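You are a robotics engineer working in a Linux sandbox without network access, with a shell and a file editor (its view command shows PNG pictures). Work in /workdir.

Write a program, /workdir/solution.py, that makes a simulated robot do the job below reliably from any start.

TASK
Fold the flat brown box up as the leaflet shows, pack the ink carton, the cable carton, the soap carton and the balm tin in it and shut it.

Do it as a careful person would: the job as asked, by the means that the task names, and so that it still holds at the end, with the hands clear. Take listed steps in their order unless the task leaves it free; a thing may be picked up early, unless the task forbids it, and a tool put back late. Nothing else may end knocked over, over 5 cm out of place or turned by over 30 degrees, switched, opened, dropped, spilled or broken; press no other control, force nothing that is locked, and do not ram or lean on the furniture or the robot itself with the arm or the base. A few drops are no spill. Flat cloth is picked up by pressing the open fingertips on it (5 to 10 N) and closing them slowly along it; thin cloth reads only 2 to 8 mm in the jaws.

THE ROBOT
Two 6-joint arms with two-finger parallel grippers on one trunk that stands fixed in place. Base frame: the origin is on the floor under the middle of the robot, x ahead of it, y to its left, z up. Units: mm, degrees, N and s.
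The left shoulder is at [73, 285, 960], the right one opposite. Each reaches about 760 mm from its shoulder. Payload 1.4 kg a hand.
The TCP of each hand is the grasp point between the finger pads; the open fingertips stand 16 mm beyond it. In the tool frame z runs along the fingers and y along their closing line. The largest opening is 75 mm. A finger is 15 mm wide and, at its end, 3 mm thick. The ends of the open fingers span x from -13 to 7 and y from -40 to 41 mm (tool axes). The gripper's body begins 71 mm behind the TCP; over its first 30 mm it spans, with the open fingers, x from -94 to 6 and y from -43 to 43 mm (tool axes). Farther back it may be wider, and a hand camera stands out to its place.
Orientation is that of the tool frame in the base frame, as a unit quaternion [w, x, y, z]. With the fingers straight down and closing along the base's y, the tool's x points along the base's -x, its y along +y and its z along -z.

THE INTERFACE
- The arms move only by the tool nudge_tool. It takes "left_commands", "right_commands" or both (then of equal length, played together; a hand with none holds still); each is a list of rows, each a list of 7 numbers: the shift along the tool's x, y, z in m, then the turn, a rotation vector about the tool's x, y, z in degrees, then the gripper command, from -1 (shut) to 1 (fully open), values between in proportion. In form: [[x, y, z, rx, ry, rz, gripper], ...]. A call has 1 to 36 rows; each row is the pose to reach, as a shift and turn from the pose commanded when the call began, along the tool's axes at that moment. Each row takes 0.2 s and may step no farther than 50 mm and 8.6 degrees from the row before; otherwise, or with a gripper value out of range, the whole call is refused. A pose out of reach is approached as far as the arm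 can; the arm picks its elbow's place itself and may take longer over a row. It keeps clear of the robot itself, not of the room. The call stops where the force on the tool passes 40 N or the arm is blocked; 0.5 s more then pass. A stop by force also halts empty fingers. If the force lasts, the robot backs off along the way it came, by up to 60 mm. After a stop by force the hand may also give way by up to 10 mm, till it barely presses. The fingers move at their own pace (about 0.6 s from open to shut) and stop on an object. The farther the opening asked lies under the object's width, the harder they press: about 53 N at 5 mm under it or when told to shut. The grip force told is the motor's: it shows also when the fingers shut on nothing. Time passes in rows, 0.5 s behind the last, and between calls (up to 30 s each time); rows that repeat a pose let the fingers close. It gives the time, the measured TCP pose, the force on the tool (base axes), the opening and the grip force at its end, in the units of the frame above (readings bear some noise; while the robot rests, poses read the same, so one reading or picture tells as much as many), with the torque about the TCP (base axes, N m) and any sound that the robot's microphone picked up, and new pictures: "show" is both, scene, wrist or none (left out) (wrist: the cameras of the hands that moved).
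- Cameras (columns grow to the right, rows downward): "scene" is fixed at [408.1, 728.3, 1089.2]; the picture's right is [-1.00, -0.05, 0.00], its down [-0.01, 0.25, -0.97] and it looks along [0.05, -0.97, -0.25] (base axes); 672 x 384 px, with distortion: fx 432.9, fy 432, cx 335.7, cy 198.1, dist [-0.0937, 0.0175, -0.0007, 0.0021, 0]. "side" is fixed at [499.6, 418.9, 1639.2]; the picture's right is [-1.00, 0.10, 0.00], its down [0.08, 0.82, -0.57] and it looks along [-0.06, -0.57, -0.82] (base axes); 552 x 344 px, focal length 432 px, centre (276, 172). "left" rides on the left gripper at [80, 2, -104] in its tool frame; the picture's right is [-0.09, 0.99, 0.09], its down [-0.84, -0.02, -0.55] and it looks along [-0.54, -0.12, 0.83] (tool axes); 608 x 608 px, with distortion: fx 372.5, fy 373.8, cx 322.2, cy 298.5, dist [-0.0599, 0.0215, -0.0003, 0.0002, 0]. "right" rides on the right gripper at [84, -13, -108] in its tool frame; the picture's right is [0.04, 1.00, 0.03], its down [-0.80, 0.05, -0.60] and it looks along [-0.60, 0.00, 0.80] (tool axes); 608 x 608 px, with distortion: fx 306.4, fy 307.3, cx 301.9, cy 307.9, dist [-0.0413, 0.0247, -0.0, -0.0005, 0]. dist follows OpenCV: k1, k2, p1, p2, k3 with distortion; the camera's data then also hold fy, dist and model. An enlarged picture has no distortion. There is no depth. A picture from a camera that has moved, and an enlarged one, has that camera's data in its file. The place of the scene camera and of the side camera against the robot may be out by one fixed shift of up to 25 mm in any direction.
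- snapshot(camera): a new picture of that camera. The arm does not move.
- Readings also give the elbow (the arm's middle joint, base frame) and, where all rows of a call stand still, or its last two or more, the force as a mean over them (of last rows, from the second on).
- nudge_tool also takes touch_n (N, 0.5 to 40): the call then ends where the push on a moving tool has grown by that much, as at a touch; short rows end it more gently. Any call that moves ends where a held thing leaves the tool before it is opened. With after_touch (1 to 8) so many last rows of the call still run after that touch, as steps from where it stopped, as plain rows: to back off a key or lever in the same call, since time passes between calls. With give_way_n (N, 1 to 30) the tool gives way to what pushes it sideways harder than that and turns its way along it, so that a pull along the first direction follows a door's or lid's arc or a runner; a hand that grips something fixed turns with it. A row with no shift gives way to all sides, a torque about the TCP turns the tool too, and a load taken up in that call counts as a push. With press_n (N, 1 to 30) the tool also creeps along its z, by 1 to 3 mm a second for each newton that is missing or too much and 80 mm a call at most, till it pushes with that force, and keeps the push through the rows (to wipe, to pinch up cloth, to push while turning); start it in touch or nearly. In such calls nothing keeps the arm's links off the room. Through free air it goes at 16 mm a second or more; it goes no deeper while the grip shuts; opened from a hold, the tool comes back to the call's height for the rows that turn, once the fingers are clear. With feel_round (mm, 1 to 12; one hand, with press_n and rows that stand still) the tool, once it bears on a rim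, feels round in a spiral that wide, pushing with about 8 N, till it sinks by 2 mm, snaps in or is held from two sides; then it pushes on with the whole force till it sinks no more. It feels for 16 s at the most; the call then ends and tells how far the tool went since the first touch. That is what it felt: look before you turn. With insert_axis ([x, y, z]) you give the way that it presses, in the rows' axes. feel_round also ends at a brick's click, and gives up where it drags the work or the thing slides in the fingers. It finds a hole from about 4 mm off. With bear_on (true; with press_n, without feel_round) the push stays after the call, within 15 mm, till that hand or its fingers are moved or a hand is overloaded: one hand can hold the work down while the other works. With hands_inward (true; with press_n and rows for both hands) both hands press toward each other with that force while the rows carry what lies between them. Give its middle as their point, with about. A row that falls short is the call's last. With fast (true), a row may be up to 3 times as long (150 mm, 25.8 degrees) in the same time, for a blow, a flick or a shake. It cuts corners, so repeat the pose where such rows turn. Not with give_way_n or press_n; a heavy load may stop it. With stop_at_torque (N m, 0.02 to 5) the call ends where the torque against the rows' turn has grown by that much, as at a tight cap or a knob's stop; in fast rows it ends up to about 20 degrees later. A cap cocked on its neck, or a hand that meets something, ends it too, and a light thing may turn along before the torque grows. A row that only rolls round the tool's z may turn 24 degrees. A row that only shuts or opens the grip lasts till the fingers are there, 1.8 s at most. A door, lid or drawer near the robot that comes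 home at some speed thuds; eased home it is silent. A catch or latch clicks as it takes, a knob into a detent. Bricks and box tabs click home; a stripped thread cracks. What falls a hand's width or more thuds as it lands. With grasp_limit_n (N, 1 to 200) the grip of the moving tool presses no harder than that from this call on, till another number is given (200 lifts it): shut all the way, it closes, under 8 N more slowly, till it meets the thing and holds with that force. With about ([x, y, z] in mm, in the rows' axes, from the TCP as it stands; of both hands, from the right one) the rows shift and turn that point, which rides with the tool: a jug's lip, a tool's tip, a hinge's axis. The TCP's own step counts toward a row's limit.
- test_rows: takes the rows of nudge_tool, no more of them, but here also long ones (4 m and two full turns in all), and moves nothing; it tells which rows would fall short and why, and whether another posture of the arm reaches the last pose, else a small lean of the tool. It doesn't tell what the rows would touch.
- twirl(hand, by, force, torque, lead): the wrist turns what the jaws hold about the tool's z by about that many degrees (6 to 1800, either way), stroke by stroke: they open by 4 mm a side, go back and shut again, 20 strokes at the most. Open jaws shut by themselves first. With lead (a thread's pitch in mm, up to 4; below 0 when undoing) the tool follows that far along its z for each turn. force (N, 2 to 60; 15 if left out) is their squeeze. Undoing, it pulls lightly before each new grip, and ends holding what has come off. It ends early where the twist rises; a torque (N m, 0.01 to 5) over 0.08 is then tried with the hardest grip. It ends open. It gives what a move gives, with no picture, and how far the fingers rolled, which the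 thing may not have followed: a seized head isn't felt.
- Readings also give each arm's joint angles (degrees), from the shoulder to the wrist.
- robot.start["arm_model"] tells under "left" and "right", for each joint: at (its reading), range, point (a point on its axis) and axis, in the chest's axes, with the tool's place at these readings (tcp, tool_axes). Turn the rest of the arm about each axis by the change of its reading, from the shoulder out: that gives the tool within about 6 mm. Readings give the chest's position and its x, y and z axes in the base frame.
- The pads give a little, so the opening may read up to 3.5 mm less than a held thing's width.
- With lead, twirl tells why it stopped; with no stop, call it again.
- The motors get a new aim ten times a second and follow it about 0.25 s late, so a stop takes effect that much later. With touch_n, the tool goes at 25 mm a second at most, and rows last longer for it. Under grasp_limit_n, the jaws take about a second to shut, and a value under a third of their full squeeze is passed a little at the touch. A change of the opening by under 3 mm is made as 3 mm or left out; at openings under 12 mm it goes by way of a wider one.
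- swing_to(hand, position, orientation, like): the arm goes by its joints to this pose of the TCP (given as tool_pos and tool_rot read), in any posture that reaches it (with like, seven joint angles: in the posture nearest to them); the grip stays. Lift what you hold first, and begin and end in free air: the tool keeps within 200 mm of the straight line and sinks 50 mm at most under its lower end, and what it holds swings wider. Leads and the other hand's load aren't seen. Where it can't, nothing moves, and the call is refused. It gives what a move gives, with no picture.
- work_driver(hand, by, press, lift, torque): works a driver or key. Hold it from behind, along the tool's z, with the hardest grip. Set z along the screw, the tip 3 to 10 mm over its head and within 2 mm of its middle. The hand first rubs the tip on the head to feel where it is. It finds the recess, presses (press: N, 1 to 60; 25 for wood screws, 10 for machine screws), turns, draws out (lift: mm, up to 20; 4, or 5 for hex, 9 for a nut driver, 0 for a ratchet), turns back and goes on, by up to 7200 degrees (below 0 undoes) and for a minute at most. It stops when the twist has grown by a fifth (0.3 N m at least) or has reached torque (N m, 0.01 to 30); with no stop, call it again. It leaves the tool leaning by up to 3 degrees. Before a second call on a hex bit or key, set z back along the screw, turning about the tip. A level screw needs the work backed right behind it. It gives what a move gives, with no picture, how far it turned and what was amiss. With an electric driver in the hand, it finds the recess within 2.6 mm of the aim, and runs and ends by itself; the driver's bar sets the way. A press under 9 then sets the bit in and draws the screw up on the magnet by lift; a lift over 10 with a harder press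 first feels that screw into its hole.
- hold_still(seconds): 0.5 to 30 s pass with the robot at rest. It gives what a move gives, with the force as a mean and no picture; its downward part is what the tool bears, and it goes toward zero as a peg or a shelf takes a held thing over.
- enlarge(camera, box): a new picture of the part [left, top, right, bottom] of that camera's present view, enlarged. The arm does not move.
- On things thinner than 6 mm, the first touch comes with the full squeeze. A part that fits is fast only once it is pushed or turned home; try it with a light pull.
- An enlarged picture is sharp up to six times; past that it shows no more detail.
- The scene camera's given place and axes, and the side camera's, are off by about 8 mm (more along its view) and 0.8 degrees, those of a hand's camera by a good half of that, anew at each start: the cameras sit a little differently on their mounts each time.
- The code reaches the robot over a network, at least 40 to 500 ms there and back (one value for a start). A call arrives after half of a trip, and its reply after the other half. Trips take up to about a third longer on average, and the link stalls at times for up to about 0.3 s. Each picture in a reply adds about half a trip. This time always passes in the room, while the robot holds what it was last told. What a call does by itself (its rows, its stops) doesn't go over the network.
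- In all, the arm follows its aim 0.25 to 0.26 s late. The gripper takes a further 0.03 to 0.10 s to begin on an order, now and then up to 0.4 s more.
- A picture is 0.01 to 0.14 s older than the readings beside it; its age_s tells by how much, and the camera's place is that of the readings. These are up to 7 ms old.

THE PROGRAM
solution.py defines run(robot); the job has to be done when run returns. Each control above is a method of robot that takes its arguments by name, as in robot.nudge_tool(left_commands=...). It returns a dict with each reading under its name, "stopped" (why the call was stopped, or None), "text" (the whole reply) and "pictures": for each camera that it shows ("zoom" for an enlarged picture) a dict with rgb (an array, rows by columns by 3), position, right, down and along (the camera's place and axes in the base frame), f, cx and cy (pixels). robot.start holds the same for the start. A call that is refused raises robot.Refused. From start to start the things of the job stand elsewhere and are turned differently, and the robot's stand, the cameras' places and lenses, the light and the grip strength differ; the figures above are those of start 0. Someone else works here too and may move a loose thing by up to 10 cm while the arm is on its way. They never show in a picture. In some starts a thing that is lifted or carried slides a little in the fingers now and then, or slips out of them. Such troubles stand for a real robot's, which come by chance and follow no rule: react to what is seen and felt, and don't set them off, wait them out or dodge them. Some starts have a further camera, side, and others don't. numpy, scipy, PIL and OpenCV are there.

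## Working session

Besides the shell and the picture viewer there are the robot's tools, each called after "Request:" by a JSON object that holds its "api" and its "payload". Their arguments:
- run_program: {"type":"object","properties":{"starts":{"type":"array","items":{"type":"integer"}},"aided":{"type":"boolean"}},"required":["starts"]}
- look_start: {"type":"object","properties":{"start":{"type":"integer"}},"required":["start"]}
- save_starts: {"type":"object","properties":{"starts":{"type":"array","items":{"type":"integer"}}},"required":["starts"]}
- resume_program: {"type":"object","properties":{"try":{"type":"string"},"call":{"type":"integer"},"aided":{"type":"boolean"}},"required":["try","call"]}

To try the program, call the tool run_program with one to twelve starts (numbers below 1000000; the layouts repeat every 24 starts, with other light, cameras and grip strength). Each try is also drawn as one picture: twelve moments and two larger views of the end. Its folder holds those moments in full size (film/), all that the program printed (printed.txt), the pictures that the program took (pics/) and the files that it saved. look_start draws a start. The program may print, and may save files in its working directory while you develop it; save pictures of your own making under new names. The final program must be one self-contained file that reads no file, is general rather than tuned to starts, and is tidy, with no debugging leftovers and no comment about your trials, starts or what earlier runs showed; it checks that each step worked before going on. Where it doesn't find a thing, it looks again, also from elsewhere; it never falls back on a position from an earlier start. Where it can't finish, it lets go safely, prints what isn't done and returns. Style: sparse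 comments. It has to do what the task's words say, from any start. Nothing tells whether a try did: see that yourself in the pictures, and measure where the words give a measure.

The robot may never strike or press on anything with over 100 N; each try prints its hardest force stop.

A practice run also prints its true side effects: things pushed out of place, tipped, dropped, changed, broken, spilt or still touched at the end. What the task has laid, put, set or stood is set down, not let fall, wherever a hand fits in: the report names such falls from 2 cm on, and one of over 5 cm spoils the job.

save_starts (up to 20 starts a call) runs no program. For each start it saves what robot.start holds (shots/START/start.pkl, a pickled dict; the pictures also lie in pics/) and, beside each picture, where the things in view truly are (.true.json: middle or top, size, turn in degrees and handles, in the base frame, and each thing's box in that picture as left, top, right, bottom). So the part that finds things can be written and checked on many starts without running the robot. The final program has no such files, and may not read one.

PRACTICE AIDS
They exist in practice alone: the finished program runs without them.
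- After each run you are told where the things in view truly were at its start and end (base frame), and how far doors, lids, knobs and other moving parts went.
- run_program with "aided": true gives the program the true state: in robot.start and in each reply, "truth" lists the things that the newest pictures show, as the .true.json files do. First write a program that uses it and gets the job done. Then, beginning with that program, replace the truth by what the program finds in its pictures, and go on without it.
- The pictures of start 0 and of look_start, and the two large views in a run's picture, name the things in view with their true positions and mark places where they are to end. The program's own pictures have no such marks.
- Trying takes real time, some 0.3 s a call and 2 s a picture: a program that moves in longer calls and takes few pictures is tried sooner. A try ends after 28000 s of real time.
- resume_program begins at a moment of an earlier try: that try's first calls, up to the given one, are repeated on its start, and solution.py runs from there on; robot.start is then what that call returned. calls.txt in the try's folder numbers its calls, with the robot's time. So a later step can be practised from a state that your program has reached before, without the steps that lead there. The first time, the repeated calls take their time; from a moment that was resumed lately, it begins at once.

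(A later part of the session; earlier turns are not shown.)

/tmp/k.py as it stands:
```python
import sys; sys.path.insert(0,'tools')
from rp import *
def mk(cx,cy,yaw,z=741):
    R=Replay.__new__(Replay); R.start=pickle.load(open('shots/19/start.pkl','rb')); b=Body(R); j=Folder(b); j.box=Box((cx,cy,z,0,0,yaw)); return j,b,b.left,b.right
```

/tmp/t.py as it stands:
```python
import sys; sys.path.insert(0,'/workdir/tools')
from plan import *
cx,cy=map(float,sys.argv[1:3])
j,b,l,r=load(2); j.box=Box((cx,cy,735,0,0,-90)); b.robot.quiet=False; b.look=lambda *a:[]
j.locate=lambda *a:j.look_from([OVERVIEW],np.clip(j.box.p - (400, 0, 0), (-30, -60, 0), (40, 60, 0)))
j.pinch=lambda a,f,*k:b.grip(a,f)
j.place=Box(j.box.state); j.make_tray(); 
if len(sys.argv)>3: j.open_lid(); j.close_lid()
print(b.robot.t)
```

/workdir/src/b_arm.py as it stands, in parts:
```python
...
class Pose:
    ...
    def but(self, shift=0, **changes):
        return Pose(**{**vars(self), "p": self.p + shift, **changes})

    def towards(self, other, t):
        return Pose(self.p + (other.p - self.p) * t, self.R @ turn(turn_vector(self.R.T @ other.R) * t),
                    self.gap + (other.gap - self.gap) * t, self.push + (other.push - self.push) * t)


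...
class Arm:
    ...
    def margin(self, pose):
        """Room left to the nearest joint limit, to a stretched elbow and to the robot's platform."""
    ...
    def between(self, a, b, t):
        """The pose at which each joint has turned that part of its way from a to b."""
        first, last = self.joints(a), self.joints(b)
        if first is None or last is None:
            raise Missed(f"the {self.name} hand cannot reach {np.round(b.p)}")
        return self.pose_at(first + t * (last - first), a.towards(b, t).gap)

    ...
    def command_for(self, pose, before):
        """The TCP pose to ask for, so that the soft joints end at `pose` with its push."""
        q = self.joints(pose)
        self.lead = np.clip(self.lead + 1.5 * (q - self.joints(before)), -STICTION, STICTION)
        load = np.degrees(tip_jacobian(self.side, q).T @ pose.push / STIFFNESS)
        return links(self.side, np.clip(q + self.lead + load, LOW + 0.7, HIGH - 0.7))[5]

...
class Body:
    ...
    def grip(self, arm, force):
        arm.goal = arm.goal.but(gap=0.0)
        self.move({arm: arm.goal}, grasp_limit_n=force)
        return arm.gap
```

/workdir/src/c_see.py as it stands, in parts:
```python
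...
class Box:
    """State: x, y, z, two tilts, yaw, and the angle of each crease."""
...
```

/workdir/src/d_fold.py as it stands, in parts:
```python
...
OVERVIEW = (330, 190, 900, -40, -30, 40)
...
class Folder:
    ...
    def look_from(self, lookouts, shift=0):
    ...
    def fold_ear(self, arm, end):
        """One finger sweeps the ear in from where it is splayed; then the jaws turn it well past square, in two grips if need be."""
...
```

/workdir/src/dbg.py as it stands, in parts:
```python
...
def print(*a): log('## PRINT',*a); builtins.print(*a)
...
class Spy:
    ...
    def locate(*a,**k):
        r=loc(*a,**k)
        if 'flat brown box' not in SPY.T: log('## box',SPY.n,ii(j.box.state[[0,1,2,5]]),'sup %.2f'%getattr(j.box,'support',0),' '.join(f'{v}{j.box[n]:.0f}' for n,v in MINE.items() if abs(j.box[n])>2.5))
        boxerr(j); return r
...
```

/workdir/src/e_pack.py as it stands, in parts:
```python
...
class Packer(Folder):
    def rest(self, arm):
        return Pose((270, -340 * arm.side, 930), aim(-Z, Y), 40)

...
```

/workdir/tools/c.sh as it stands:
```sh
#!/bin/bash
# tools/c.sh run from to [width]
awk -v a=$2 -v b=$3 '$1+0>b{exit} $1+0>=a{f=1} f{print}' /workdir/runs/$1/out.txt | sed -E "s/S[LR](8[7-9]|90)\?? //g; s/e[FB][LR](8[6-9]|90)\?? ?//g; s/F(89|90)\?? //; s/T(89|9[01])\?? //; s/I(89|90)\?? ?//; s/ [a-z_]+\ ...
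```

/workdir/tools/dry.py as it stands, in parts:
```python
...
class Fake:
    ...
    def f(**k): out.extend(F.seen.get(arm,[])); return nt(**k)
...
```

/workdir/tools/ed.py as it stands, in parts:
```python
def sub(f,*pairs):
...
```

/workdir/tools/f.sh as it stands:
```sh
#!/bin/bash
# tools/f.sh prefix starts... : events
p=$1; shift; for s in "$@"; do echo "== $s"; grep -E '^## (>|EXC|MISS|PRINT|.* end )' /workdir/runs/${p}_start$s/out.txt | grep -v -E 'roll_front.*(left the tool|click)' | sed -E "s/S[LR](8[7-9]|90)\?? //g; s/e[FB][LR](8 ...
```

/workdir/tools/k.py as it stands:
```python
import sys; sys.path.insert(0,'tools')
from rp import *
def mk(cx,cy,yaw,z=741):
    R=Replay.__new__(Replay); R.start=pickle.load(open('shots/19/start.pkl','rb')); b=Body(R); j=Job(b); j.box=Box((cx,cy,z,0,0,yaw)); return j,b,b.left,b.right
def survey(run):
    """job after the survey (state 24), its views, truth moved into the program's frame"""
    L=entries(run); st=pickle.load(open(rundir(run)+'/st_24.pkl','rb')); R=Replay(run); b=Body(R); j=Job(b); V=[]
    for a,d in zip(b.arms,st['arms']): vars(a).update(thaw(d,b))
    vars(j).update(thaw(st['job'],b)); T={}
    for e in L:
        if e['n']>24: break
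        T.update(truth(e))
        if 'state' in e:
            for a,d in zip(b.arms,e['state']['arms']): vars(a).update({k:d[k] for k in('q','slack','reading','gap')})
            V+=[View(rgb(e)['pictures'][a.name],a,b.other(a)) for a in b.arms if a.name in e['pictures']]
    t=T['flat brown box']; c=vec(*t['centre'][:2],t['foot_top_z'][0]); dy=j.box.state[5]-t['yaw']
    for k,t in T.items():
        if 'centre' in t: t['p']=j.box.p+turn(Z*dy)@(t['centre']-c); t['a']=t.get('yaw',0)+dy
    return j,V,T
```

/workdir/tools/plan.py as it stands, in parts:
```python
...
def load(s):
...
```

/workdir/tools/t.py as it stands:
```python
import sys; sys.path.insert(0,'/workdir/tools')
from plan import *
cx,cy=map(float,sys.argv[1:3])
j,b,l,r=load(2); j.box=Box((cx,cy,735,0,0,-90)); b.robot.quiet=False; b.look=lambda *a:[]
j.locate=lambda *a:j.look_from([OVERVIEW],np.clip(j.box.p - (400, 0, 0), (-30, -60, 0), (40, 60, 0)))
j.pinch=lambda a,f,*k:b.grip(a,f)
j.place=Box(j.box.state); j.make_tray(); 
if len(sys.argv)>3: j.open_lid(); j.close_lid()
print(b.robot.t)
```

```bash
cd /workdir && cat src/e_pack.py
```

```text
# ---------------------------------------------------------------- moving the goods

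SQUEEZE = 10
# Heights for carrying, with room for a good that slides down in the jaws.
OVER_GOODS, OVER_WALLS = 44, 85


def wire(parts):
    """Points along the lines between the corners of each part."""
    t = np.linspace(0, 1, 8)[:, None]
    return np.vstack([a + t * (b - a) for part in parts for a, b in itertools.combinations(part, 2)])


@functools.cache
def hand_wire(gap):
    wrist, mouth = block((-86, -2), (-42, 42), (-145, -290)), block([0], np.linspace(-gap / 2, gap / 2, 20), [0])
    return np.vstack([wire(hand_parts(Pose((0, 0, 0), np.eye(3), gap)) + [wrist]), mouth])


def bearing(arm, p):
    return atan(p[1] + 300 * arm.side, p[0] - 60)


class Grasp:
    """A way to take a good across its width: spin from the arm's outward line, fingers tipped and rolled."""

    def __init__(self, arm, tilt, roll, room):
        self.arm, self.tilt, self.roll, self.room = arm, tilt, roll, room

    def spins(self, good):
        spins = np.arange(-90, 91, 30) if good.round else wrap(good.yaw + vec(-90, 90) - bearing(self.arm, good.p))
        return spins[abs(spins) < 125]

    def pose(self, good, spin):
        heading = turn(Z * (bearing(self.arm, good.p) + spin))
        tip = vec(6 * sin(self.tilt), 0, 3 + 4 * abs(sin(self.tilt)) + 17 * abs(sin(self.roll)))
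        return Pose(good.p + heading @ tip, heading @ turn(X * self.roll) @ turn(-Y * self.tilt) @ aim(-Z, Y),
                    min(OPEN, good.width + self.room))

    def strain(self, pose, rise):
        margin = min(self.arm.margin(pose), self.arm.margin(pose.but(rise * Z)),
                     self.arm.margin(pose.but(-80 * pose.R[:, 2])))
        far = norm(pose.p[:2] - (60, -300 * self.arm.side))
        return np.inf if margin < 3 else 4 * max(0, 12 - margin) + max(0, far - 540) / 2


class Packer(Folder):
    def rest(self, arm):
        return Pose((270, -340 * arm.side, 930), aim(-Z, Y), 40)

    def heights(self, without):
        """How high things stand in each cell of the table."""
        table = self.table
        heights = 70.0 * table.taken
        for good in self.goods.values():
            if good.name != without:
                heights = np.maximum(heights, table.fill(good.outline()) * (good.p[2] - self.box.p[2] + GOOD_HEIGHT))
        edges = self.box.place(EDGE, OWNER)
        np.maximum.at(heights, table.index(edges), edges[:, 2] - self.box.p[2])
        return cv2.dilate(heights, disc(7)) + self.box.p[2]

    def fits(self, pose, heights):
        points = pose.p + hand_wire(round(pose.gap)) @ pose.R.T
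        room = np.where((pose.p - points) @ pose.R[:, 2] < 77, -3, 10)
        return (points[:, 2] - room > heights[self.table.index(points)]).all()

    def grasps(self, good):
        """The ways to take a good, the easiest first."""
        heights, found = self.heights(good.name), []
        for how in itertools.product(self.body.arms, (20, 10, 30, 40, 0, -10), (0, -8, 8, -15, 15), (22, 12)):
            grasp = Grasp(*how)
            for spin in grasp.spins(good):
                pose = grasp.pose(good, spin)
                cost = grasp.strain(pose, 35) + abs(grasp.tilt - 17) + 3 * abs(grasp.roll) + abs(spin) / 8 + 2 * (22 - grasp.room)
                if cost < np.inf and self.fits(pose, heights):
                    found.append((cost + good.p[1] * grasp.arm.side / 20, grasp, spin))
        return sorted(found, key=lambda option: option[0])

    def reach(self, arm, pose):
        """Brings one hand to `pose` from above and the other out of its way."""
        other = self.other(arm)
        self.rise(*self.body.arms)
        self.body.travel({arm: self.above(arm, pose), other: self.rest(other)})
        self.move({arm: pose}, rest=1)

    def spot(self, name, views, z, around, radius):
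        low, high = np.min(around, axis=0) - radius, np.max(around, axis=0) + radius
        good = Plan(views, z + GOOD_HEIGHT, (low[0], high[0]), (low[1], high[1])).find(name, self.table)
        if good:
            self.goods[name] = good
        return good

    def search(self, name, *around):
        """Looks for a good that is not where it was. If it overlaps another, it has fallen on that or leans on it."""
        views = []
        for lookouts, radius in ((LOOKOUTS[:2], 200), ([FAR_LOOKOUT, LOOKOUTS[3]], 300), ([LOOKOUTS[2], LOOKOUTS[1], OVERVIEW], 600)):
            views += self.look_from(lookouts)
            if good := self.spot(name, views, self.box.p[2], around, radius):
                break
        else:
            raise Failed(f"the {name} was not found")
        for other in sorted(self.goods.values(), key=lambda other: other.p[2]):
            if other.name != name and other.depth(good.p) > 6 - good.width / 2:
                good = self.spot(name, views, other.p[2] + GOOD_HEIGHT, [good.p], 100) or good
                good.p[2] = other.p[2] + (GOOD_HEIGHT if other.depth(good.p) > -4 else GOOD_HEIGHT / 3)
        good.checked = True

    def rakes(self, good, arm, angle, heights):
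        """A cost and a pose with the fingertips behind the good, or failing that on it, for moving it towards `angle`."""
        way, outward = vec(cos(angle), sin(angle), 0), bearing(arm, good.p)
        back = ((good.p - good.outline()) @ way).max()
        spins = sorted(wrap(angle - outward + vec(0, 90, 180, 270)), key=abs)[:3]
        for cost, offset in ((0, 8 * Z - (back + 12) * way), (60, 12 * Z - (back + 4) * way), (300, GOOD_HEIGHT * Z)):
            for spin, pitch in itertools.product(spins, range(0, 57, 4)):
                R = turn(Z * outward) @ turn(-Y * pitch) @ turn(Z * spin) @ aim(-Z, Y)
                pose = Pose(good.p + offset, R, 22 * (abs(R[:, 1] @ way) < 0.3))
                if min(arm.margin(pose.but(shift)) for shift in (0, 30 * Z, 50 * way)) > 1.5 and self.fits(pose, heights):
                    return [(cost, pose)]
        return []

    def pull(self, good):
        """Rakes a good that cannot be gripped to a freer place nearer a shoulder."""
        heights, options = self.heights(good.name), []
        clutter = heights - self.box.p[2] + 3 * self.table.fill(*self.box.outlines())
        for arm, angle in itertools.product(self.body.arms, range(0, 360, 15)):
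            for (cost, start), length in itertools.product(self.rakes(good, arm, angle, heights), (50, 85, 120)):
                shift = length * vec(cos(angle), sin(angle), 0)
                end = Good(good.name, good.p + shift, good.yaw, good.scale * 1.3)
                way = self.table.fill(*[good.outline() + t * shift for t in (0.3, 0.6)], end.outline())
                if arm.margin(start.but(shift)) > 2 and self.table.inset(end.p) > 30 and self.fits(start.but(shift), heights):
                    far = abs(norm(end.p[:2] - (60, -300 * arm.side)) - 400)
                    options.append((cost + (way * clutter).sum() / 8 + far, arm, start, shift))
        if not options:
            raise Failed(f"the {good.name} is out of reach")
        _, arm, start, shift = min(options, key=lambda option: option[0])
        self.reach(arm, start.but(30 * Z))
        self.move({arm: [start.but(push=-3 * Z), start.but(shift, push=2 * unit(shift) - 3 * Z)]}, 50)
        self.move({arm: [arm.now, arm.now.but(30 * Z)]})
        self.search(good.name, good.p)

    def route(self, good, places):
        """The easiest grasp with which a good can be set down at one of the (cost, good) places."""
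        best = (np.inf, None)
        for cost, grasp, spin in self.grasps(good):
            for extra, place in places:
                if cost + extra >= best[0]:
                    break
                for end in grasp.spins(place) if not place.round else [wrap(place.yaw - 90 - bearing(grasp.arm, place.p), 180)]:
                    total = cost + extra + grasp.strain(grasp.pose(place, end), 65) + max(0, abs(end) - 60) * 3
                    if total < best[0]:
                        best = total, (grasp, spin, place, end)
        return best[1]

    def carry(self, good, grasp, spin, place, end):
        """Carries the gripped good low over the table, round the raised lid and over the walls."""
        arm, box, path = grasp.arm, self.box, []
        x, y, _ = (good.p - box.p) @ box.R
        corner = (good.p + place.p) / 2
        if box["back"] > 20 and y > 70:
            corner = box.p + box.R @ (np.copysign(max(abs(x), 215), x), 10, 0)
        crowded = cv2.dilate(self.table.taken, disc(90))
        for k, p in enumerate([*np.linspace(good.p, corner, 7)[:-1], *np.linspace(corner, place.p, 7)]):
            x, y, _ = abs((p - box.p) @ box.R)
            high = crowded[self.table.index(p)] or box.state[6:].max() > 20 and x < 200 and y < 170
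            pose = grasp.pose(Good(good.name, (*p[:2], box.p[2]), 0), spin + k / 12 * (end - spin))
            path.append(max((pose.but(z * Z, gap=0) for z in np.linspace(OVER_WALLS if high else OVER_GOODS, 32, 6)),
                            key=lambda over: min(arm.margin(over), 2)))
        self.move({arm: path}, 120, carrying=True)
        if arm.gap < good.width - 10:
            raise Missed(f"the {good.name} slipped")
        down = grasp.pose(place, end).but(min(5, norm(place.p - box.p) // 60) * Z, gap=0)
        with contextlib.suppress(Missed):
            self.move({arm: down}, 60, carrying=True)
        if arm.now.p[2] > down.p[2] + 24 and arm.gap > good.width - 10:
            self.move({arm: path[::-1]}, 120, carrying=True)
            raise Missed(f"something is in the way of the {good.name}")

    def glance(self, arm, good):
        """The good as the hand's camera sees it. If it seems a little too far off, the hand hangs lower than it reads."""
        view, = self.body.look(arm)
        new = self.spot(good.name, [view], good.p[2], [good.p], 120)
        if new and norm(new.p - good.p) < 25:
            ray = unit(view.p - new.p - GOOD_HEIGHT * Z)
            new.p += ray * np.clip((good.p - new.p) @ ray, 0, 8 / ray[2])
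        return new

    def shift(self, name, places):
        """One try at taking a good to one of `places`."""
        good = self.goods[name]
        route = self.route(good, places)
        if not route:
            return self.pull(good)
        grasp, spin, place, end = route
        arm, pose = grasp.arm, grasp.pose(good, spin)
        self.reach(arm, pose.but(-80 * pose.R[:, 2], gap=OPEN))
        seen = good
        for height in (28, 0):
            new = self.glance(arm, good)
            if new and norm(new.p - good.p) < 15 and abs(good.turned(new)) < 12:
                seen = new
            elif new and new.score > 0.62:
                return
            elif not good.checked:
                return self.search(name, good.p)
            self.goods[name] = seen
            pose = grasp.pose(seen, spin + good.turned(seen) + bearing(arm, good.p) - bearing(arm, seen.p))
            if min(arm.margin(pose), arm.margin(pose.but(32 * Z))) < 1:
                return
            self.move({arm: pose.but(height * Z, gap=OPEN) if height else [pose.but(22 * Z), pose.but(push=-2 * Z)]}, 80)
        try:
            self.pinch(arm, SQUEEZE, good.width - 10, good.width + 10)
            self.carry(seen, grasp, spin, place, end)
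        except Missed:
            if abs(arm.gap - good.width) < 10:
                self.hop({arm: pose.but(gap=0)}, OVER_WALLS)
            self.move({arm: arm.goal.but(gap=pose.gap)}, rest=1)
            self.move({arm: arm.goal.but(30 * Z)}, grasp_limit_n=200)
            return self.search(name, good.p, arm.now.p)
        self.move({arm: arm.goal.but(gap=arm.gap + 10)}, 200, rest=1)
        self.move({arm: [arm.goal.but(50 * Z), arm.goal.but(50 * Z - 40 * arm.goal.R[:, 2], gap=OPEN)]}, 100, rest=1,
                  grasp_limit_n=200)
        if not self.spot(name, self.body.look(arm), place.p[2], [place.p], 120):
            self.search(name, good.p, place.p)

    def spaces(self, good, zone):
        """Free places for a good outside `zone`, and after them places where the other hand can take it on."""
        table, found = self.table, []
        things = np.uint8(self.heights(good.name) > self.box.p[2] + 8)
        free, outside = (cv2.distanceTransform(1 - mask, cv2.DIST_L2, 3) * CELL for mask in (things, zone))
        for p in grid((280, 520), (-420, 560), self.box.p[2], 20).reshape(-1, 3):
            place = Good(good.name, p, 90, good.scale)
            points = np.vstack([wire([place.outline()[::1 + 2 * good.round]]), p + (0, 35, 0), p - (0, 35, 0)])
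            room, gap = free[table.index(points)].min(), outside[table.index(place.outline())].min()
            if room > 14 and table.inset(place.outline()).min() > 2:
                cost = norm(p - good.p) / 10 + abs(p[0] - 380) / 8 + max(0, 40 - room) + max(0, 50 - table.inset(p))
                if gap > 8:
                    found.append((cost + max(0, 25 - gap), place))
                elif abs(p[1]) < 50 and abs(good.p[1]) > 70:
                    found.append((cost + 130, Good(good.name, p + CARD * Z, 90, good.scale)))
        return sorted(found, key=lambda option: option[0])

    def in_the_way(self, target):
        """Where the blank will slide and the hands will work, and the goods that lie there or on another."""
        swept = [outline for t in np.linspace(0, 1, 25) for outline in self.box.towards(target, t).outlines()]
        hands = target.p + block((-178, 178), (-200, 215), [0])[[0, 1, 3, 2]] @ target.R.T
        zone = cv2.dilate(self.table.fill(*swept), disc(30)) | self.table.fill(hands)
        return zone, [good for good in self.goods.values()
                      if (self.table.fill(good.outline()) & zone).any() or good.p[2] > self.box.p[2] + 4]

    def clear_for(self, target):
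        for _ in range(16):
            zone, goods = self.in_the_way(target)
            if not goods:
                return
            good = max(goods, key=lambda good: good.p @ (-1, 1, 30))
            with self.recovering():
                self.shift(good.name, self.spaces(good, zone))
        raise Failed("the goods could not be cleared away from the box")

    def packed(self, place):
        good = self.goods[place.name]
        x, y, _ = ((good.outline() - self.box.p) @ self.box.R).T
        neat = norm(good.p - place.p) < 25 and abs(good.turned(place)) < 20
        return abs(x).max() < 83 and y.min() > -52 and y.max() < 67 and (neat or not self.route(good, [(0, place)]))

    def pack(self):
        """Two stacks, clear of where the lid's wings and flap come down."""
        side = 1 if self.goods["cable carton"].p[1] < self.goods["ink carton"].p[1] else -1
        for name, x, level in (("cable carton", 38, 0), ("ink carton", -38, 0), ("soap carton", -38, 1), ("balm tin", 38, 1)):
            for _ in range(7):
                p = self.box.p + self.box.R @ (x * side, 5, CARD + level * GOOD_HEIGHT)
                place = Good(name, p, self.box.state[5], self.goods[name].scale)
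                with self.recovering():
                    self.shift(name, [(0, place)])
                    self.locate()
                if self.packed(place):
                    break
            else:
                raise Failed(f"the {name} could not be packed")


# ---------------------------------------------------------------- the job

class Job(Packer):
    def awkward(self, box):
        """How badly the flat blank lies for folding: out of reach, against things, or a prised edge at the table's edge."""
        x, y, _, _, _, yaw = box.state[:6]
        cost = 2 * max(0, 391 - x) + max(0, x - 408) / 2 + max(0, abs(y) - 24) / 3 + 3 * max(0, abs(wrap(yaw + 90)) - 2)
        cost += 2 * max(0, 12 - abs(self.table.inset(box.p + 146.5 * box.R[:, 0]) - 5))
        return cost + cv2.dilate(self.table.taken, disc(24))[self.table.index(box.place(EDGE, OWNER))].sum()

    def workplace(self):
        spots = grid((384, 440), (-52, 53), self.box.p[2], 4)
        costs = np.array([[self.awkward(Box((*p, 0, 0, -90))) + norm(p - self.box.p) / 50 for p in row] for row in spots])
        return Box((*spots.reshape(-1, 3)[cv2.blur(costs, (5, 5)).argmin()], 0, 0, -90))

    def find_goods(self, views):
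        for name in GOODS:
            around = [self.goods[name].p] if name in self.goods else [(300, -360, 0), (600, 420, 0)]
            if not self.spot(name, views, self.box.p[2], around, 200):
                self.search(name, *around)

    def take_stock(self):
        views = self.survey()
        self.table = Table(views, self.box)
        self.find_goods(views)
        self.table.forget(self.box.outlines() + [good.outline() for good in self.goods.values()])
        self.place = self.workplace()

    def lay_out(self):
        for count in range(16):
            self.clear_for(self.place)
            if self.awkward(self.box) < self.awkward(self.place) + 3 + count and norm(self.box.p - self.place.p) < 12:
                self.find_goods(self.survey())
                if not self.in_the_way(self.place)[1]:
                    return
            else:
                with self.recovering():
                    self.drag(self.place)
        raise Failed("the flat box could not be laid straight")

    def make_room(self):
        self.find_goods(self.look_from(LOOKOUTS[:2]))
        self.clear_for(self.place)

    def at_workplace(self, step, *details):
        if norm(self.box.p - self.place.p) > 20 or abs(wrap(self.box.state[5] - self.place.state[5])) > 6:
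            if self.box["side", 1] > 60:
                self.straighten(self.body.right, self.place)
            else:
                self.drag(self.place)
        step(*details)

    def make_tray(self):
        left, right = self.body.arms
        self.loose = [("side", -1), ("side", 1), "front", "top"]
        sides = [(self.fold_side, arm) for arm in (right, left)]
        ears = [(self.fold_ear, arm, end) for end in (-1, 1) for arm in (left, right)]
        for step in sides + ears + [(self.tip_forward, right), (self.raise_front, right), (self.roll_front, right)]:
            self.attempt(self.at_workplace, *step, remedy=self.make_room)
        self.locate()

    def open_lid(self):
        left, right = self.body.arms
        normal, offset = self.table.edges[0]
        self.loose = ["back", "lid"]
        if self.box["back"] < 28:
            self.hold(left, np.clip(offset / normal[0] + 80, 345, 365))
            self.raise_lid(right)
            self.let_go(left)
            self.locate(*self.loose)
        if self.box["back"] < 28:
            raise Missed("the back wall does not stay up")

    def fold_wings(self):
        """Leaves both wings square to the lid, and the lid upright in the left hand."""
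        left, right = self.body.arms
        self.hold(left, 370)
        self.stand_lid(right)
        self.let_go(left)
        if self.box["wing", -1] < 85 or not self.hem(left, HEM):
            self.clamp_lid(left)
            self.fold_wing(right, 0)
            self.slip_to_wing(left)
            self.fold_wing(left, HEM)
            self.leave_hem(right)
            self.take_wing(right)
            self.turn_wing(right, 93, 5)
        self.leave_wing(right)

    def close_lid(self):
        left, right = self.body.arms
        if self.box["back"] + self.box["lid"] < 140:
            self.fold_wings()
            self.fold_flap(right)
            self.lower_lid(left)
        else:
            self.hop({right: self.on_ridge(right, 52, 58)}, 170)
        self.shut(right)
        self.locate(("wing", -1), ("wing", 1), *self.loose)
        if self.box["back"] + self.box["lid"] > 160 and min(self.box["wing", -1], self.box["wing", 1]) < 40:
            raise Failed("a wing of the lid stayed outside")
        if self.box["back"] + self.box["lid"] < 175:
            raise Missed("the lid does not stay shut")


def run(robot):
    job = Job(Body(robot))
    steps = [("finding the things", job.take_stock), ("laying the flat box out", job.lay_out),
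             ("folding the tray", job.make_tray), ("raising the back wall", lambda: job.attempt(job.open_lid)),
             ("packing", job.pack), ("shutting the lid", lambda: job.attempt(job.close_lid))]
    try:
        while steps:
            steps[0][1]()
            del steps[0]
    except (Failed, robot.Refused) as trouble:
        print(f"Stopped: {trouble}. Not done: {', '.join(name for name, _ in steps)}.")
    with contextlib.suppress(Failed, robot.Refused):
        if steps:
            job.retreat()
        job.body.travel({arm: job.rest(arm) for arm in job.body.arms})
```

```bash
cd /workdir && N=14 C=170 tools/f.sh 068 61; for c in "405 0" "410 10" "412 -10" "415 20" "420 0" "420 -25" "385 0" "385 25"; do echo "== $c"; python tools/t.py $c 2>&1 | tail -2 | cut -c1-160; done
```

```text
== 61
MISS 171 Missed('the left hand cannot reach [475.  45. 818.]')
MISS 205 Missed("a finger came down on the card's edge")
> 394 fold_flap/twist (left hand): left the tool
423 1054s end | 371,-11,745,-87,0 F89? T88 I91? B87? L91? fl89? wL95 wR92
== 405 0
112 look_from/travel l:37J3 r:37J4 gap 40 body-fA 
386.39999999999975
== 410 10
112 look_from/travel l:37J4 r:37J4 gap 40 body-fA 
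386.19999999999976
== 412 -10
112 look_from/travel l:36J3 r:37J4 gap 40 body-fA 
386.19999999999976
== 415 20
112 look_from/travel l:36J4 r:36J3 gap 40 body-fA 
386.19999999999976
== 420 0
112 look_from/travel l:35J3 r:36J4 gap 40 body-fA 
385.9999999999998
== 420 -25
112 look_from/travel l:34J3 r:36J4 gap 40 body-fA 
386.19999999999976
== 385 0
112 look_from/travel l:40J4 r:39J4 gap 40 body-fA 
386.39999999999975
== 385 25
112 look_from/travel l:39J4 r:39J4 gap 40 body-fA 
385.9999999999998
```

```bash
cd /workdir && grep -E '^## ' runs/068_start61/out.txt | sed -n 1,60p | cut -c1-190 | grep -E '^## (MISS|1[3-9][0-9]|2[0-3][0-9]) ' ; tools/c.sh 068_start61 160 176 170
```

```text
## 135 282s locate() | 419,-15,745,-92,0 SL87 SR87 eFL-34 eFR-33 eBL-34 eBR-33
## 135 282s fold_side(left) | 419,-15,745,-92,0 SL87 SR87 eFL-34 eFR-33 eBL-34 eBR-33
## 149 325s locate() | 420,-17,745,-92,0 SL88 SR87 eFL85 eFR-33 eBL-34 eBR-33
## 149 325s fold_ear(left,-1) | 420,-17,745,-92,0 SL88 SR87 eFL85 eFR-33 eBL-34 eBR-33
## 163 368s locate() | 421,-15,745,-92,0 SL88 SR87 eFL85 eFR86 eBL-34 eBR-33
## 163 368s fold_ear(right,-1) | 421,-15,745,-92,0 SL88 SR87 eFL85 eFR86 eBL-34 eBR-33
## MISS 171 Missed('the left hand cannot reach [475.  45. 818.]')
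## 178 411s locate(front,top) | 420,-16,745,-92,0 SL88 SR87 eFL85 eFR85 eBL82 eBR-33
## 196 455s locate() | 417,-20,745,-92,0 SL87 SR87 eFL85 eFR85 eBL88 eBR-33
## 196 455s fold_ear(left,1) | 417,-20,745,-92,0 SL87 SR87 eFL85 eFR85 eBL88 eBR-33
## MISS 205 Missed("a finger came down on the card's edge")
## 212 502s locate(front,top) | 419,-18,745,-89,0 SL87 SR88 eFL85 eFR85 eBL88 eBR60
## 236 571s locate() | 416,-17,745,-89,0 SL87 SR86 eFL85 eFR85 eBL88 eBR85
## 236 571s fold_ear(right,1) | 416,-17,745,-89,0 SL87 SR86 eFL85 eFR85 eBL88 eBR85
160 rise L -66,-49,155 d -4,-1,-2 f 1,0,2 g0 R 191,0,156 d 1,0,-1 f -1,0,-3 g0 | 421,-15,745,-92,0 eFL85 eBL-34 eBR-33
161 travel L -188,-76,156 d -1,1,-1 f 1,0,0 g0 R 193,-64,156 d 1,-1,-1 f -4,1,-2 g0 | 421,-15,745,-92,0 eFL85 eBL-34 eBR-33
## 163 368s locate() | 421,-15,745,-92,0 eFL85 eBL-34 eBR-33
## box 410,-16,743,-93 err [-0.9 -1.   0.  -0.2] sup 0.78 eFR91/86
## 163 368s fold_ear(right,-1) | 421,-15,745,-92,0 eFL85 eBL-34 eBR-33
164 hop R 44,-28,12 d 2,0,0 f -1,0,-1 g0 | 421,-15,745,-92,0 eFL85 eBL-34 eBR-33
165 pin R 48,-34,-2 d 6,-6,-5 f 1,0,-12 g0 | 421,-15,745,-92,0 eFL85 eBL-34 eBR-33
166 hop L -112,70,36 d 0,1,0 f 0,0,1 g75 | 421,-15,745,-92,0 eFL85 eBL-34
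167 fold_ear L -85,86,31 d -3,1,1 f 1,0,-6 g9 | 421,-15,745,-92,0 SL92 eFL85 eBL26
168 grip L -85,84,30 d -3,0,0 f 0,0,0 g2 | 421,-15,745,-92,0 eFL85 eBL34
169 twist_ear L -86,49,31 d -2,8,1 f 0,-1,2 g3 | 421,-15,745,-92,0 eFL85 eBL144 eBR-33
170 twist_ear L -75,67,31 d -5,4,1 f 1,-1,2 g2 | 421,-15,745,-92,0 eFL85 
171 twist_ear L -76,65,69 d -5,1,-1 f 1,0,2 g26 | 421,-15,745,-92,0 eFL85 eBL82 eBR-33
## MISS 171 Missed('the left hand cannot reach [475.  45. 818.]')
172 retreat L -77,64,71 d -1,-1,1 f 0,0,0 g26 R 44,-33,0 d -4,1,2 f -1,0,-4 g0 | 421,-15,745,-92,0 eFL85 eBL82 eBR-33
173 retreat L -77,63,71 d -1,-1,1 f 0,0,1 g46 R 44,-33,0 d -4,1,2 f -1,0,-4 g0 | 421,-15,745,-92,0 eFL85 eBL82 eBR-33
174 retreat L -81,64,113 d 1,-1,-1 f 0,0,0 g46 R 67,-45,36 d 0,-3,-1 f 3,0,4 g0 | 420,-16,745,-92,0 eFL85 eFR85 eBL82 eBR-33
175 rise R 66,-42,159 d -1,0,2 f -1,0,-2 g0 | 420,-16,745,-92,0 eFL85 eFR85 eBL82
176 travel L -186,-79,156 d 1,0,-1 f -2,-1,2 g0 R 193,-64,155 d 0,-3,-2 f -1,0,0 g0 | 420,-16,745,-92,0 eFL85 eFR85 eBL82 eBR-33
## 178 411s locate(front,top) | 420,-16,745,-92,0 eFL85 eFR85 eBL82 eBR-33
## box 408,-16,743,-93 err [-1.7  0.   0.  -0.1] sup 0.72 eFR91/85 T6/0
```

```bash
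cd /workdir && cat tools/plan.py | head -40; cat src/dbg.py | head -120
```

```text
import sys; sys.path.insert(0,'/workdir/tools')
from dry import *
import dry as D
def load(s):
    f=f'/tmp/sv{s}.pkl'
    if not os.path.exists(f):
        j,V,T=survey(f'025_start{s}' if s<12 else sorted(glob.glob(f'runs/*_start{s}/st_24.pkl'))[0].split('/')[1]); tb=Table(V,j.box); P=Plan(V,j.box.p[2]+18); G={n:P.find(n,tb) for n in GOODS}
        tb.forget(j.box.outlines()+[g.outline() for g in G.values()]); tb.views=tb.seen=tb.colours=None
        pickle.dump(freeze([j.box,tb,G]),open(f,'wb'))
    j,b,l,r=dry(400); j.box,j.table,j.goods=thaw(pickle.load(open(f,'rb')),b); b.robot.quiet=True
    for a in b.arms: a.goal=j.rest(a)
    return j,b,l,r
if __name__=='__main__':
  D.clear=lambda j,p:((99,''),{})
  ims=[]
  for s in map(int,sys.argv[1:]):
    j,b,l,r=load(s); tb=j.table; im=np.full(tb.taken.shape+(3,),90,'u1'); im[tb.inset(tb.points)<0]=30; im[tb.taken>0]=(0,0,160); out=[]
    P=lambda o,c:cv2.polylines(im,[tb.cells(x) for x in o],True,c)
    P(j.box.outlines(),(60,120,160)); P([g.outline() for g in j.goods.values()],(0,255,255))
    j.locate=lambda *a:j.look_from([OVERVIEW]); b.look=lambda *a:[]; j.spot=lambda n,*a:j.goods[n]; j.glance=lambda a,g:g
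    def carry(good,g,spin,place,end):
        out.append(f'{good.name[:4]}:{g.arm.name[0]} t{g.tilt} r{g.roll} s{spin:.0f}>{end:.0f}'+'!'*(g.room<20)); w=good.width; good.width=0; Packer.carry(j,good,g,spin,place,end); good.width=w; j.goods[good.name]=place
        if j.box['front']<45: P([place.outline()],(0,255,0)); P([np.array([good.p,place.p])],(255,255,255))
    j.carry=carry; b.grip=lambda a,f:47
    mv=j.move
    def pull(g):
        seen=[]
        j.move=lambda p,*a,**k:(seen.append(p),mv(p,*a,**k)); Packer.pull(j,g); j.move=mv; a,c=[list(p.values())[0] for p in seen if isinstance(list(p.values())[0],list)][0]
        j.goods[g.name]=Good(g.name,g.p+c.p-a.p,g.yaw,g.scale); out.append(f'PULL {g.name[:4]} {ii(c.p-a.p)}'); P([j.goods[g.name].outline()],(255,0,255))
    j.pull=pull; t0=time.time()
    try:
        t=j.workplace(); P(t.outlines(),(255,160,60)); out.append(f'@{ii(t.p[:2])} aw{j.awkward(t):.0f}'); j.clear_for(t); out.append('|')
        j.box=Box((348,15,t.p[2],0,0,-90,90,90,90,44,10,0,*[90,0,88,88]*2)); j.pack()
    except Failed as e: out.append('FAILED '+str(e)+str([f.name for f in traceback.extract_tb(sys.exc_info()[2])]))
    print(s,'; '.join(out),'%.0fs %.0fs'%(b.robot.t,time.time()-t0)); ims.append(im.transpose(1,0,2)[::-1,::-1].copy())
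  mont(ims,4,480)
# ---------------------------------------------------------------- DEBUG
import builtins, pickle, sys, traceback, time, base64, zlib
np.set_printoptions(precision=1,suppress=True,linewidth=220)
def log(*a): builtins.print(*a,file=open('out.txt','a'))
def print(*a): log('## PRINT',*a); builtins.print(*a)
SHORT={'left side':'SL','right side':'SR','left front ear':'eFL','right front ear':'eFR','left back ear':'eBL','right back ear':'eBR','front wall':'F','wall top':'T','inner wall':'I','back wall':'B','lid':'L','lid flap':'fl','left lid wing':'wL','right lid wing':'wR'}
MINE={('side',-1):'SL',('side',1):'SR',('ear',-1,-1):'eFL',('ear',1,-1):'eFR',('ear',-1,1):'eBL',('ear',1,1):'eBR','front':'F','top':'T','inner':'I','back':'B','lid':'L','flap':'fl',('wing',-1):'wL',('wing',1):'wR'}
def ii(v): return ','.join(str(int(round(x))) for x in v)
def freeze(o,top=False):
    if isinstance(o,Arm) and not top: return ('@arm',o.side)
    if type(o).__name__=='View': return ('@obj','View',{k:freeze(v) for k,v in vars(o).items() if k not in('raw','hidden','votes')})
    if type(o).__name__=='Table': return ('@table',o.points[0,0,2],zlib.compress(pickle.dumps(o.taken)),o.edges)
    if hasattr(o,'__dict__') and type(o).__name__ in globals(): return ('@obj',type(o).__name__,{k:freeze(v) for k,v in vars(o).items()})
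    if isinstance(o,list): return [freeze(x) for x in o]
    if isinstance(o,dict): return {k:freeze(v) for k,v in o.items()}
    return o
def thaw(o,b):
    if isinstance(o,tuple) and o and isinstance(o[0],str) and o[0]=='@table':
        x=object.__new__(Table); Plan.__init__(x,[],o[1]); x.taken=pickle.loads(zlib.decompress(o[2])); x.edges=o[3]; return x
    if isinstance(o,tuple) and o and isinstance(o[0],str) and o[0]=='@arm': return b.arms[o[1]>0]
    if isinstance(o,tuple) and o and isinstance(o[0],str) and o[0]=='@obj':
        x=object.__new__(globals()[o[1]]); vars(x).update(thaw(o[2],b)); return x
    if isinstance(o,list): return [thaw(x,b) for x in o]
    if isinstance(o,dict): return {k:thaw(v,b) for k,v in o.items()}
    return o
class Spy:
    def __init__(s,r,n=0): s.r=r; s.start=r.start; s.Refused=r.Refused; s.n=n; s.T={}; s.job=None; s.upd(r.start); s.t=0; s.keep(r.start,'start')
    def upd(s,r):
        s.fresh={t['name'].replace('flat brown box ',''):t for t in r.get('truth',[])}; s.T.update(s.fresh)
    def keep(s,r,tag):
        e={a:b for a,b in r.items() if a!='pictures'}; e['pictures']={a:{c:d for c,d in b.items() if c!='rgb'} for a,b in r.get('pictures',{}).items()}; e['n']=s.n; e['tag']=tag
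        if s.job and e['pictures']: e['state']=s.state()
        pickle.dump(e,open('log.pkl','ab'))
    def state(s):
        j=s.job; return dict(n=s.n,arms=[freeze(a,True)[2] for a in j.body.arms],job={k:freeze(v) for k,v in vars(j).items() if k!='body' and not callable(v)})
    def truth(s,all=False):
        b=s.T.get('flat brown box')
        return (ii([*b['centre'],b['yaw'],b['tilt']]) if b else '')+' '+' '.join(f"{v}{s.T[n]['now']:.0f}"+'?'*(n not in s.fresh) for n,v in SHORT.items() if n in (s.T if all else s.fresh) and abs(s.T[n]['now'])>1.5)
    def mark(s,name):
        pickle.dump(s.state(),open(f'st_{s.n}.pkl','wb')); log('##',s.n,f'{s.t:.0f}s',name,'|',s.truth(True))
    def __getattr__(s,name):
        def f(**k):
            r=getattr(s.r,name)(**k); s.n+=1; s.upd(r); s.t=r.get('t',s.t)
            st=[f.name for f in traceback.extract_stack() if f.filename.endswith('solution.py')]; tag='/'.join([x for x in st if x not in('run','f','move','play','main','<genexpr>','<lambda>','w','go','debug','<listcomp>')][-2:])
            o=[]
            if 'left_tool_pos' in r and s.job:
                for a in s.job.body.arms:
                    a.read(r)
                    if a.name+'_commands' in k or k.get('hand')==a.name:
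                        B=s.job.box; R,p=(B.R,B.p) if B else (np.eye(3),0)
                        o+=[a.name[0].upper(),ii(R.T@(a.now.p-p)),'d',ii(R.T@(a.now.p-a.goal.p)),'f',ii(R.T@a.load),'g%.0f'%a.gap]
            if o: log(s.n,tag,*o,'|',s.truth())
            for l in r['text'].split('\n'):
                if 'left_tool_pos' in r and not l.startswith(('t:','left_','right_','chest','left joints','right joints','stops so','picture')) and 'mean' not in l[:40]: log('## >',s.n,tag,l.replace('out of reach, approached as far as the arm can','OOR')[:130])
            s.keep(r,tag)
            return r
        return f
STATE=None; SPY=None
final_run=run; RealJob=Job
def whole(j,b,l,r):
    global Job,Body
    watch(j); Job=lambda body:j; Body=lambda robot:b; final_run(SPY)
def debug(robot,go,marked=()):
    global SPY
    st=STATE and pickle.loads(zlib.decompress(base64.b64decode(STATE)))
    SPY=Spy(robot,st['n'] if st else 0)
    if 'left_tool_pos' not in SPY.start: SPY.start=SPY.hold_still(seconds=0.5)
    b=Body(SPY); j=SPY.job=Job(b)
    if st:
        for a,d in zip(b.arms,st['arms']): vars(a).update(thaw(d,b))
        vars(j).update(thaw(st['job'],b))
    def wrapped(name):
        fn=getattr(j,name)
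        def w(*a,**k):
            r=fn(*a,**k); SPY.mark(name+'('+','.join(str(getattr(x,'name',x))[:12] for x in a if isinstance(x,(int,float,str)) or hasattr(x,'name'))+')'+(f'={r}' if isinstance(r,(bool,np.bool_)) else '')); return r
        setattr(j,name,w)
    for name in marked: wrapped(name)
    try: go(j,b,*b.arms)
    except Exception: log('## EXC',traceback.format_exc().strip().split('\n')[-1],[(f.name,f.lineno) for f in traceback.extract_tb(sys.exc_info()[2])][1:]); builtins.print('exception')
    SPY.mark('end')
def boxerr(j):
    t=SPY.T.get('flat brown box')
    if t:
        e=np.r_[j.box.p-[*t['centre'][:2],t['foot_top_z'][0]],wrap(j.box.state[5]-t['yaw'])]
        if not hasattr(j,'e0'): j.e0=e
        log('## box',ii(j.box.state[[0,1,2,5]]),'err',e-j.e0,'sup %.2f'%getattr(j.box,'support',0),' '.join(f'{v}{j.box[n]:.0f}/{SPY.T[k]["now"]:.0f}' for n,v in MINE.items() for k in SPY.fresh if SHORT.get(k)==v and abs(j.box[n]-SPY.T[k]['now'])>5))
def cheat(j):
    t=SPY.T['flat brown box']; j.box.state[[0,1,5]]=np.r_[t['centre'][:2],t['yaw']]+j.e0[[0,1,3]]
def cheat2(j):
    cheat(j); inv={v:n for n,v in SHORT.items()}
    for n,v in MINE.items():
        if inv[v] in SPY.T: j.box[n]=SPY.T[inv[v]]['now']
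def goodlog(j,name):
    t=SPY.T.get(name); g=j.goods[name]; b=SPY.T['flat brown box']
    if t: log('## good',name,ii(g.p),'err',ii([*(g.p-[*t['centre'][:2],t['foot_top_z'][0]]-j.e0[:3]),wrap(g.yaw-t['yaw']-j.e0[3],180)*(not g.round)]),'tilt',t.get('tilt'),'?'*(name not in SPY.fresh),'inbox',ii(turn(-Z*b['yaw'])@(vec(*t['centre'])-b['centre'])))
def watch(j):
    loc,sh,sv,rt=j.locate,j.shift,j.survey,j.retreat
    def survey():
        r=sv(); vars(j).pop('e0',0); boxerr(j); return r
    def retreat(*a,**k): log('## MISS',SPY.n,repr(sys.exc_info()[1])); return rt(*a,**k)
    j.survey,j.retreat=survey,retreat
    def locate(*a,**k):
        r=loc(*a,**k)
        if 'flat brown box' not in SPY.T: log('## box',SPY.n,ii(j.box.state[[0,1,2,5]]),'sup %.2f'%getattr(j.box,'support',0),' '.join(f'{v}{j.box[n]:.0f}' for n,v in MINE.items() if abs(j.box[n])>2.5))
        boxerr(j); return r
    def shift(name,places):
        r=sh(name,places)
        if 'flat brown box' in SPY.T: goodlog(j,name)
        else: log('## good',name,ii(j.goods[name].p))
        return r
    j.locate,j.shift=locate,shift
MARKS=['take_stock','shift','pull','search','locate','lay_out','tip_forward','fold_side','fold_ear','raise_front','roll_front','raise_lid','hem','stand_lid','fold_wings','pack','fold_flap','lower_lid','shut']
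```

```bash
cd /workdir && cat tools/dry.py | head -60; cat > tools/eargrid.py <<'E'
import sys; sys.path.insert(0,'/workdir/tools')
from plan import *
D.clear=lambda j,p:((99,''),{})
import collections
bad=collections.Counter(); n=0
for cx in (385,400,410,420,430):
  for cy in (-35,-15,0,15,35):
    row=[]
    for yaw in (-95,-90,-85):
      j,b,l,r=load(2); j.box=Box((cx,cy,740,0,0,yaw)); b.look=lambda *a:[]
      j.locate=lambda *a:j.look_from([OVERVIEW],np.clip(j.box.p - (400, 0, 0), (-30, -60, 0), (40, 60, 0)))
      j.pinch=lambda a,f,*k:b.grip(a,f)
      for s in (-1,1): j.box['side',s]=88; j.box['ear',s,1]=j.box['ear',s,-1]=-33
      o=[]
      for end in (-1,1):
        for a in (l,r):
          j.locate()
          try: j.fold_ear(a,end); o.append('%.0f'%j.box['ear',a.side,end])
          except Failed as e:
            o.append('X'+'/'.join(f.name[:5] for f in traceback.extract_tb(sys.exc_info()[2])[2:-1])+'%.0f'%j.box['ear',a.side,end])
            for k in b.arms: k.goal=j.rest(k); k.commanded=k.command_for(k.goal,k.goal)
      row.append(' '.join(o))
    print(cx,cy,' | '.join(row))
E
python tools/eargrid.py
```

```text
"""offline dry run: j,b,l,r=dry(cx,cy); call steps; prints per call min joint margin, arm-arm clearance, near panels"""
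import sys; sys.path.insert(0,'/workdir/tools')
from k import *
from scipy.optimize import nnls
NEAR=[8]
PN=['fA','fB','body','motor','cam','upper','fore','wrist','j5']
CYL=np.array([(x,38*cos(a),38*sin(a)) for x in(-112,30) for a in range(0,360,45)])
def dist(A,B):
    c=A.mean(0); d=norm(c-B.mean(0))-norm(A-c,axis=1).max()-norm(B-B.mean(0),axis=1).max()
    if d>60: return d
    M=np.vstack([np.c_[(A-c).T,-(B-c).T],np.r_[np.ones(len(A)),np.zeros(len(B))]*1e4,np.r_[np.zeros(len(A)),np.ones(len(B))]*1e4])
    try: return nnls(M,vec(0,0,0,1e4,1e4),maxiter=500)[1]
    except Exception: return 0
def parts(arm,pose):
    q,g,sl=arm.q,arm.gap,arm.slack; arm.q,arm.gap,arm.slack=arm.joints(pose),pose.gap,0*sl; P=arm_parts(arm); F=links(arm.side,arm.q+arm.offsets); P[8]=F[4][0]+arm.base+CYL@F[3][1].T; arm.q,arm.gap,arm.slack=q,g,sl; return P
def clear(j,poses):
    P=[parts(a,p) for a,p in zip(j.body.arms,poses)]
    d=min((dist(A,B),PN[i]+'-'+PN[k]) for i,A in enumerate(P[0]) for k,B in enumerate(P[1])); near={}
    for a,Q in zip('LR',P):
        for n,O in zip(NAMES,j.box.outlines()):
            if n=='base': continue
            for i in (0,1,2,3,4,7,8):
                e=dist(Q[i],O)
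                if e<NEAR[0]: near[a+PN[i][0]+':'+MINE[n]]=min(e,near.get(a+PN[i][0]+':'+MINE[n],99))
        h=min(q[:,2].min() for q in Q[2:])-j.box.p[2]
        if h<28: near[a+':table']=h
    return d,near
class Fake:
    Refused=Exception
    def __init__(s,j): s.j=j; s.seen={}; s.n=0; s.t=0; s.quiet=False; s.worst=[99,999]
    def swing_to(s,**k): raise s.Refused
    def nudge_tool(s,**k):
        b=s.j.body; n=len(next(iter(s.seen.values()))); s.n+=1; s.t+=n*.2+.8; D=(999,''); N={}; M={}
        for i in range(n):
            ps=[s.seen[a][i] if a in s.seen else a.goal for a in b.arms]
            if i%2==0 or i==n-1:
                d,near=clear(s.j,ps); D=min(D,d)
                for key,v in near.items(): N[key]=min(v,N.get(key,99))
            for a in s.seen:
                m=a.margin(s.seen[a][i]); q=a.joints(s.seen[a][i]); w=np.minimum(q-LOW,HIGH-q); w[2]=(q[2]-22)/2
                M[a.name[0]]=min(M.get(a.name[0],(999,)),(round(m),'J%d'%(w.argmin()+1) if w.min()<m+.01 else 'plat'))
        tag='/'.join([f.name for f in traceback.extract_stack() if f.name not in('<module>','move','play','nudge_tool')][-2:])
        s.worst=[min(s.worst[0],*[m[0] for m in M.values()]),min(s.worst[1],round(D[0]))]
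        if not s.quiet: print(s.n,tag,*[f'{a}:{m[0]}{m[1]}' for a,m in M.items()],f'gap {D[0]:.0f} {D[1]}'*(D[0]<45).__index__() if 0 else (f'gap {D[0]:.0f} {D[1]}' if D[0]<45 else ''),' '.join(f'{a}={v:.0f}' for a,v in N.items()))
        s.seen={}; out=dict(stopped=None,text='heard click',t=s.t)
        for a in b.arms:
            q=a.joints(a.goal); p,R=links(a.side,q)[5]; x,y,z,w=Rotation.from_matrix(R).as_quat()
            out.update({a.name+'_tool_pos':p,a.name+'_tool_rot':[w,x,y,z],a.name+'_joint angles':np.insert(q,2,0),a.name+'_finger_gap':max(a.goal.gap,4),a.name+'_finger_force':2})
        return out
_rows=Arm.rows
def dry(cx,cy=0,yaw=-90,z=741,**angles):
    j,b,l,r=mk(cx,cy,yaw,z); F=b.robot=Fake(j)
    def rows(a,poses): F.seen[a]=poses; return _rows(a,poses)
    Arm.rows=rows
    for n,v in MINE.items():
        for k,x in angles.items():
            if v==k or (k in('S','e','w') and v[0]==k): j.box[n]=x
    j.touch=lambda arm,pose:(b.move({arm:pose},30),0)[1]
    for a in b.arms: a.goal=j.aside(a); a.q=a.joints(a.goal); a.commanded=links(a.side,a.q)[5]
    return j,b,l,r
385 -35 90 90 90 90 | 90 90 90 90 | 90 90 90 90
385 -15 90 90 90 90 | 90 90 90 90 | 90 90 89 90
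385 0 90 90 90 90 | 90 90 90 90 | 90 90 90 90
385 15 90 90 90 89 | 90 90 90 90 | 90 90 90 90
385 35 90 90 90 90 | 90 90 90 90 | 90 90 90 90
400 -35 90 90 90 90 | 90 90 90 90 | 90 90 89 90
400 -15 90 90 90 90 | 90 90 90 90 | 90 90 90 90
400 0 90 90 90 90 | 90 90 90 90 | 90 90 90 90
400 15 90 90 90 90 | 90 90 90 90 | 90 90 90 90
400 35 90 90 90 89 | 90 90 90 90 | 90 90 90 90
410 -35 90 90 Xstrad/hop83 90 | 90 90 90 90 | 90 90 89 90
410 -15 90 90 90 90 | 90 90 90 90 | 90 90 90 90
410 0 90 90 90 90 | 90 90 90 90 | 90 90 90 90
410 15 90 90 90 90 | 90 90 90 90 | 90 90 90 90
410 35 90 90 90 89 | 90 90 90 90 | 90 90 90 Xstrad/hop83
420 -35 90 90 Xstrad/hop82 90 | 90 90 Xstrad/hop85 90 | 90 90 90 90
420 -15 90 90 Xstrad/hop81 90 | 90 90 90 90 | 90 90 90 90
420 0 90 90 90 90 | 90 90 90 90 | 90 90 90 90
420 15 90 90 90 90 | 90 90 90 90 | 90 90 90 Xstrad/hop81
420 35 90 90 90 90 | 90 90 90 Xstrad/hop85 | 90 90 90 Xstrad/hop82
430 -35 90 Xpin/hop-33 X-33 90 | 90 90 Xstrad/hop84 90 | 90 90 Xstrad/hop88 90
430 -15 90 90 Xstrad/hop81 90 | 90 90 Xstrad/hop84 90 | 90 90 90 Xstrad/hop80
430 0 90 90 Xstrad/hop80 90 | 90 90 90 90 | 90 90 90 Xstrad/hop80
430 15 90 90 Xstrad/hop80 90 | 90 90 90 Xstrad/hop84 | 90 90 90 Xstrad/hop81
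430 35 90 90 90 Xstrad/hop88 | 90 90 90 Xstrad/hop84 | Xpin/hop-33 90 90 X-33
```

```bash
cd /workdir && cat tools/ed.py && python - <<'E'
import sys; sys.path.insert(0,'tools')
from ed import sub
sub('d_fold', '''            paths[arm] = [a, a.towards(b, 0.5).but(R=arm.between(a, b, 0.5).R), b, goal]
''', '''            by_joints = [arm.between(a, b, k / 6) for k in range(1, 6)]
            middle = a.towards(b, 0.5).but(R=by_joints[2].R)
            straight = all(arm.margin(middle.towards(end, t)) > 1 for end in (a, b) for t in (0, 0.25, 0.5, 0.75))
            paths[arm] = [a, *([middle] if straight else by_joints), b, goal]
''')
E
python tools/eargrid.py | tail -14
```

```text
def sub(f,*pairs):
    f='/workdir/src/'+f+'.py'; s=open(f).read()
    for a,b in zip(pairs[::2],pairs[1::2]):
        if isinstance(a,tuple):
            i=s.index(a[0]); k=s.index(a[1],i) if a[1] else len(s); s=s[:i]+b+s[k:]
        else:
            assert s.count(a)==1,(f,a,s.count(a)); s=s.replace(a,b)
    open(f,'w').write(s)
410 -15 90 90 90 90 | 90 90 90 90 | 90 90 90 90
410 0 90 90 90 90 | 90 90 90 90 | 90 90 90 90
410 15 90 90 90 90 | 90 90 90 90 | 90 90 90 90
410 35 90 90 90 89 | 90 90 90 90 | 90 90 90 90
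420 -35 90 90 90 90 | 90 90 90 90 | 90 90 90 90
420 -15 90 90 90 90 | 90 90 90 90 | 90 90 90 90
420 0 90 90 90 90 | 90 90 90 90 | 90 90 90 90
420 15 90 90 90 90 | 90 90 90 90 | 90 90 90 90
420 35 90 90 90 90 | 90 90 90 90 | 90 90 90 90
430 -35 90 Xpin/hop-33 X-33 90 | 90 90 90 90 | 90 90 90 90
430 -15 90 90 90 90 | 90 90 90 90 | 90 90 90 90
430 0 90 90 90 90 | 90 90 90 90 | 90 90 90 90
430 15 90 90 90 90 | 90 90 90 90 | 90 90 90 90
430 35 90 90 90 90 | 90 90 90 90 | Xpin/hop-33 90 90 X-33
```

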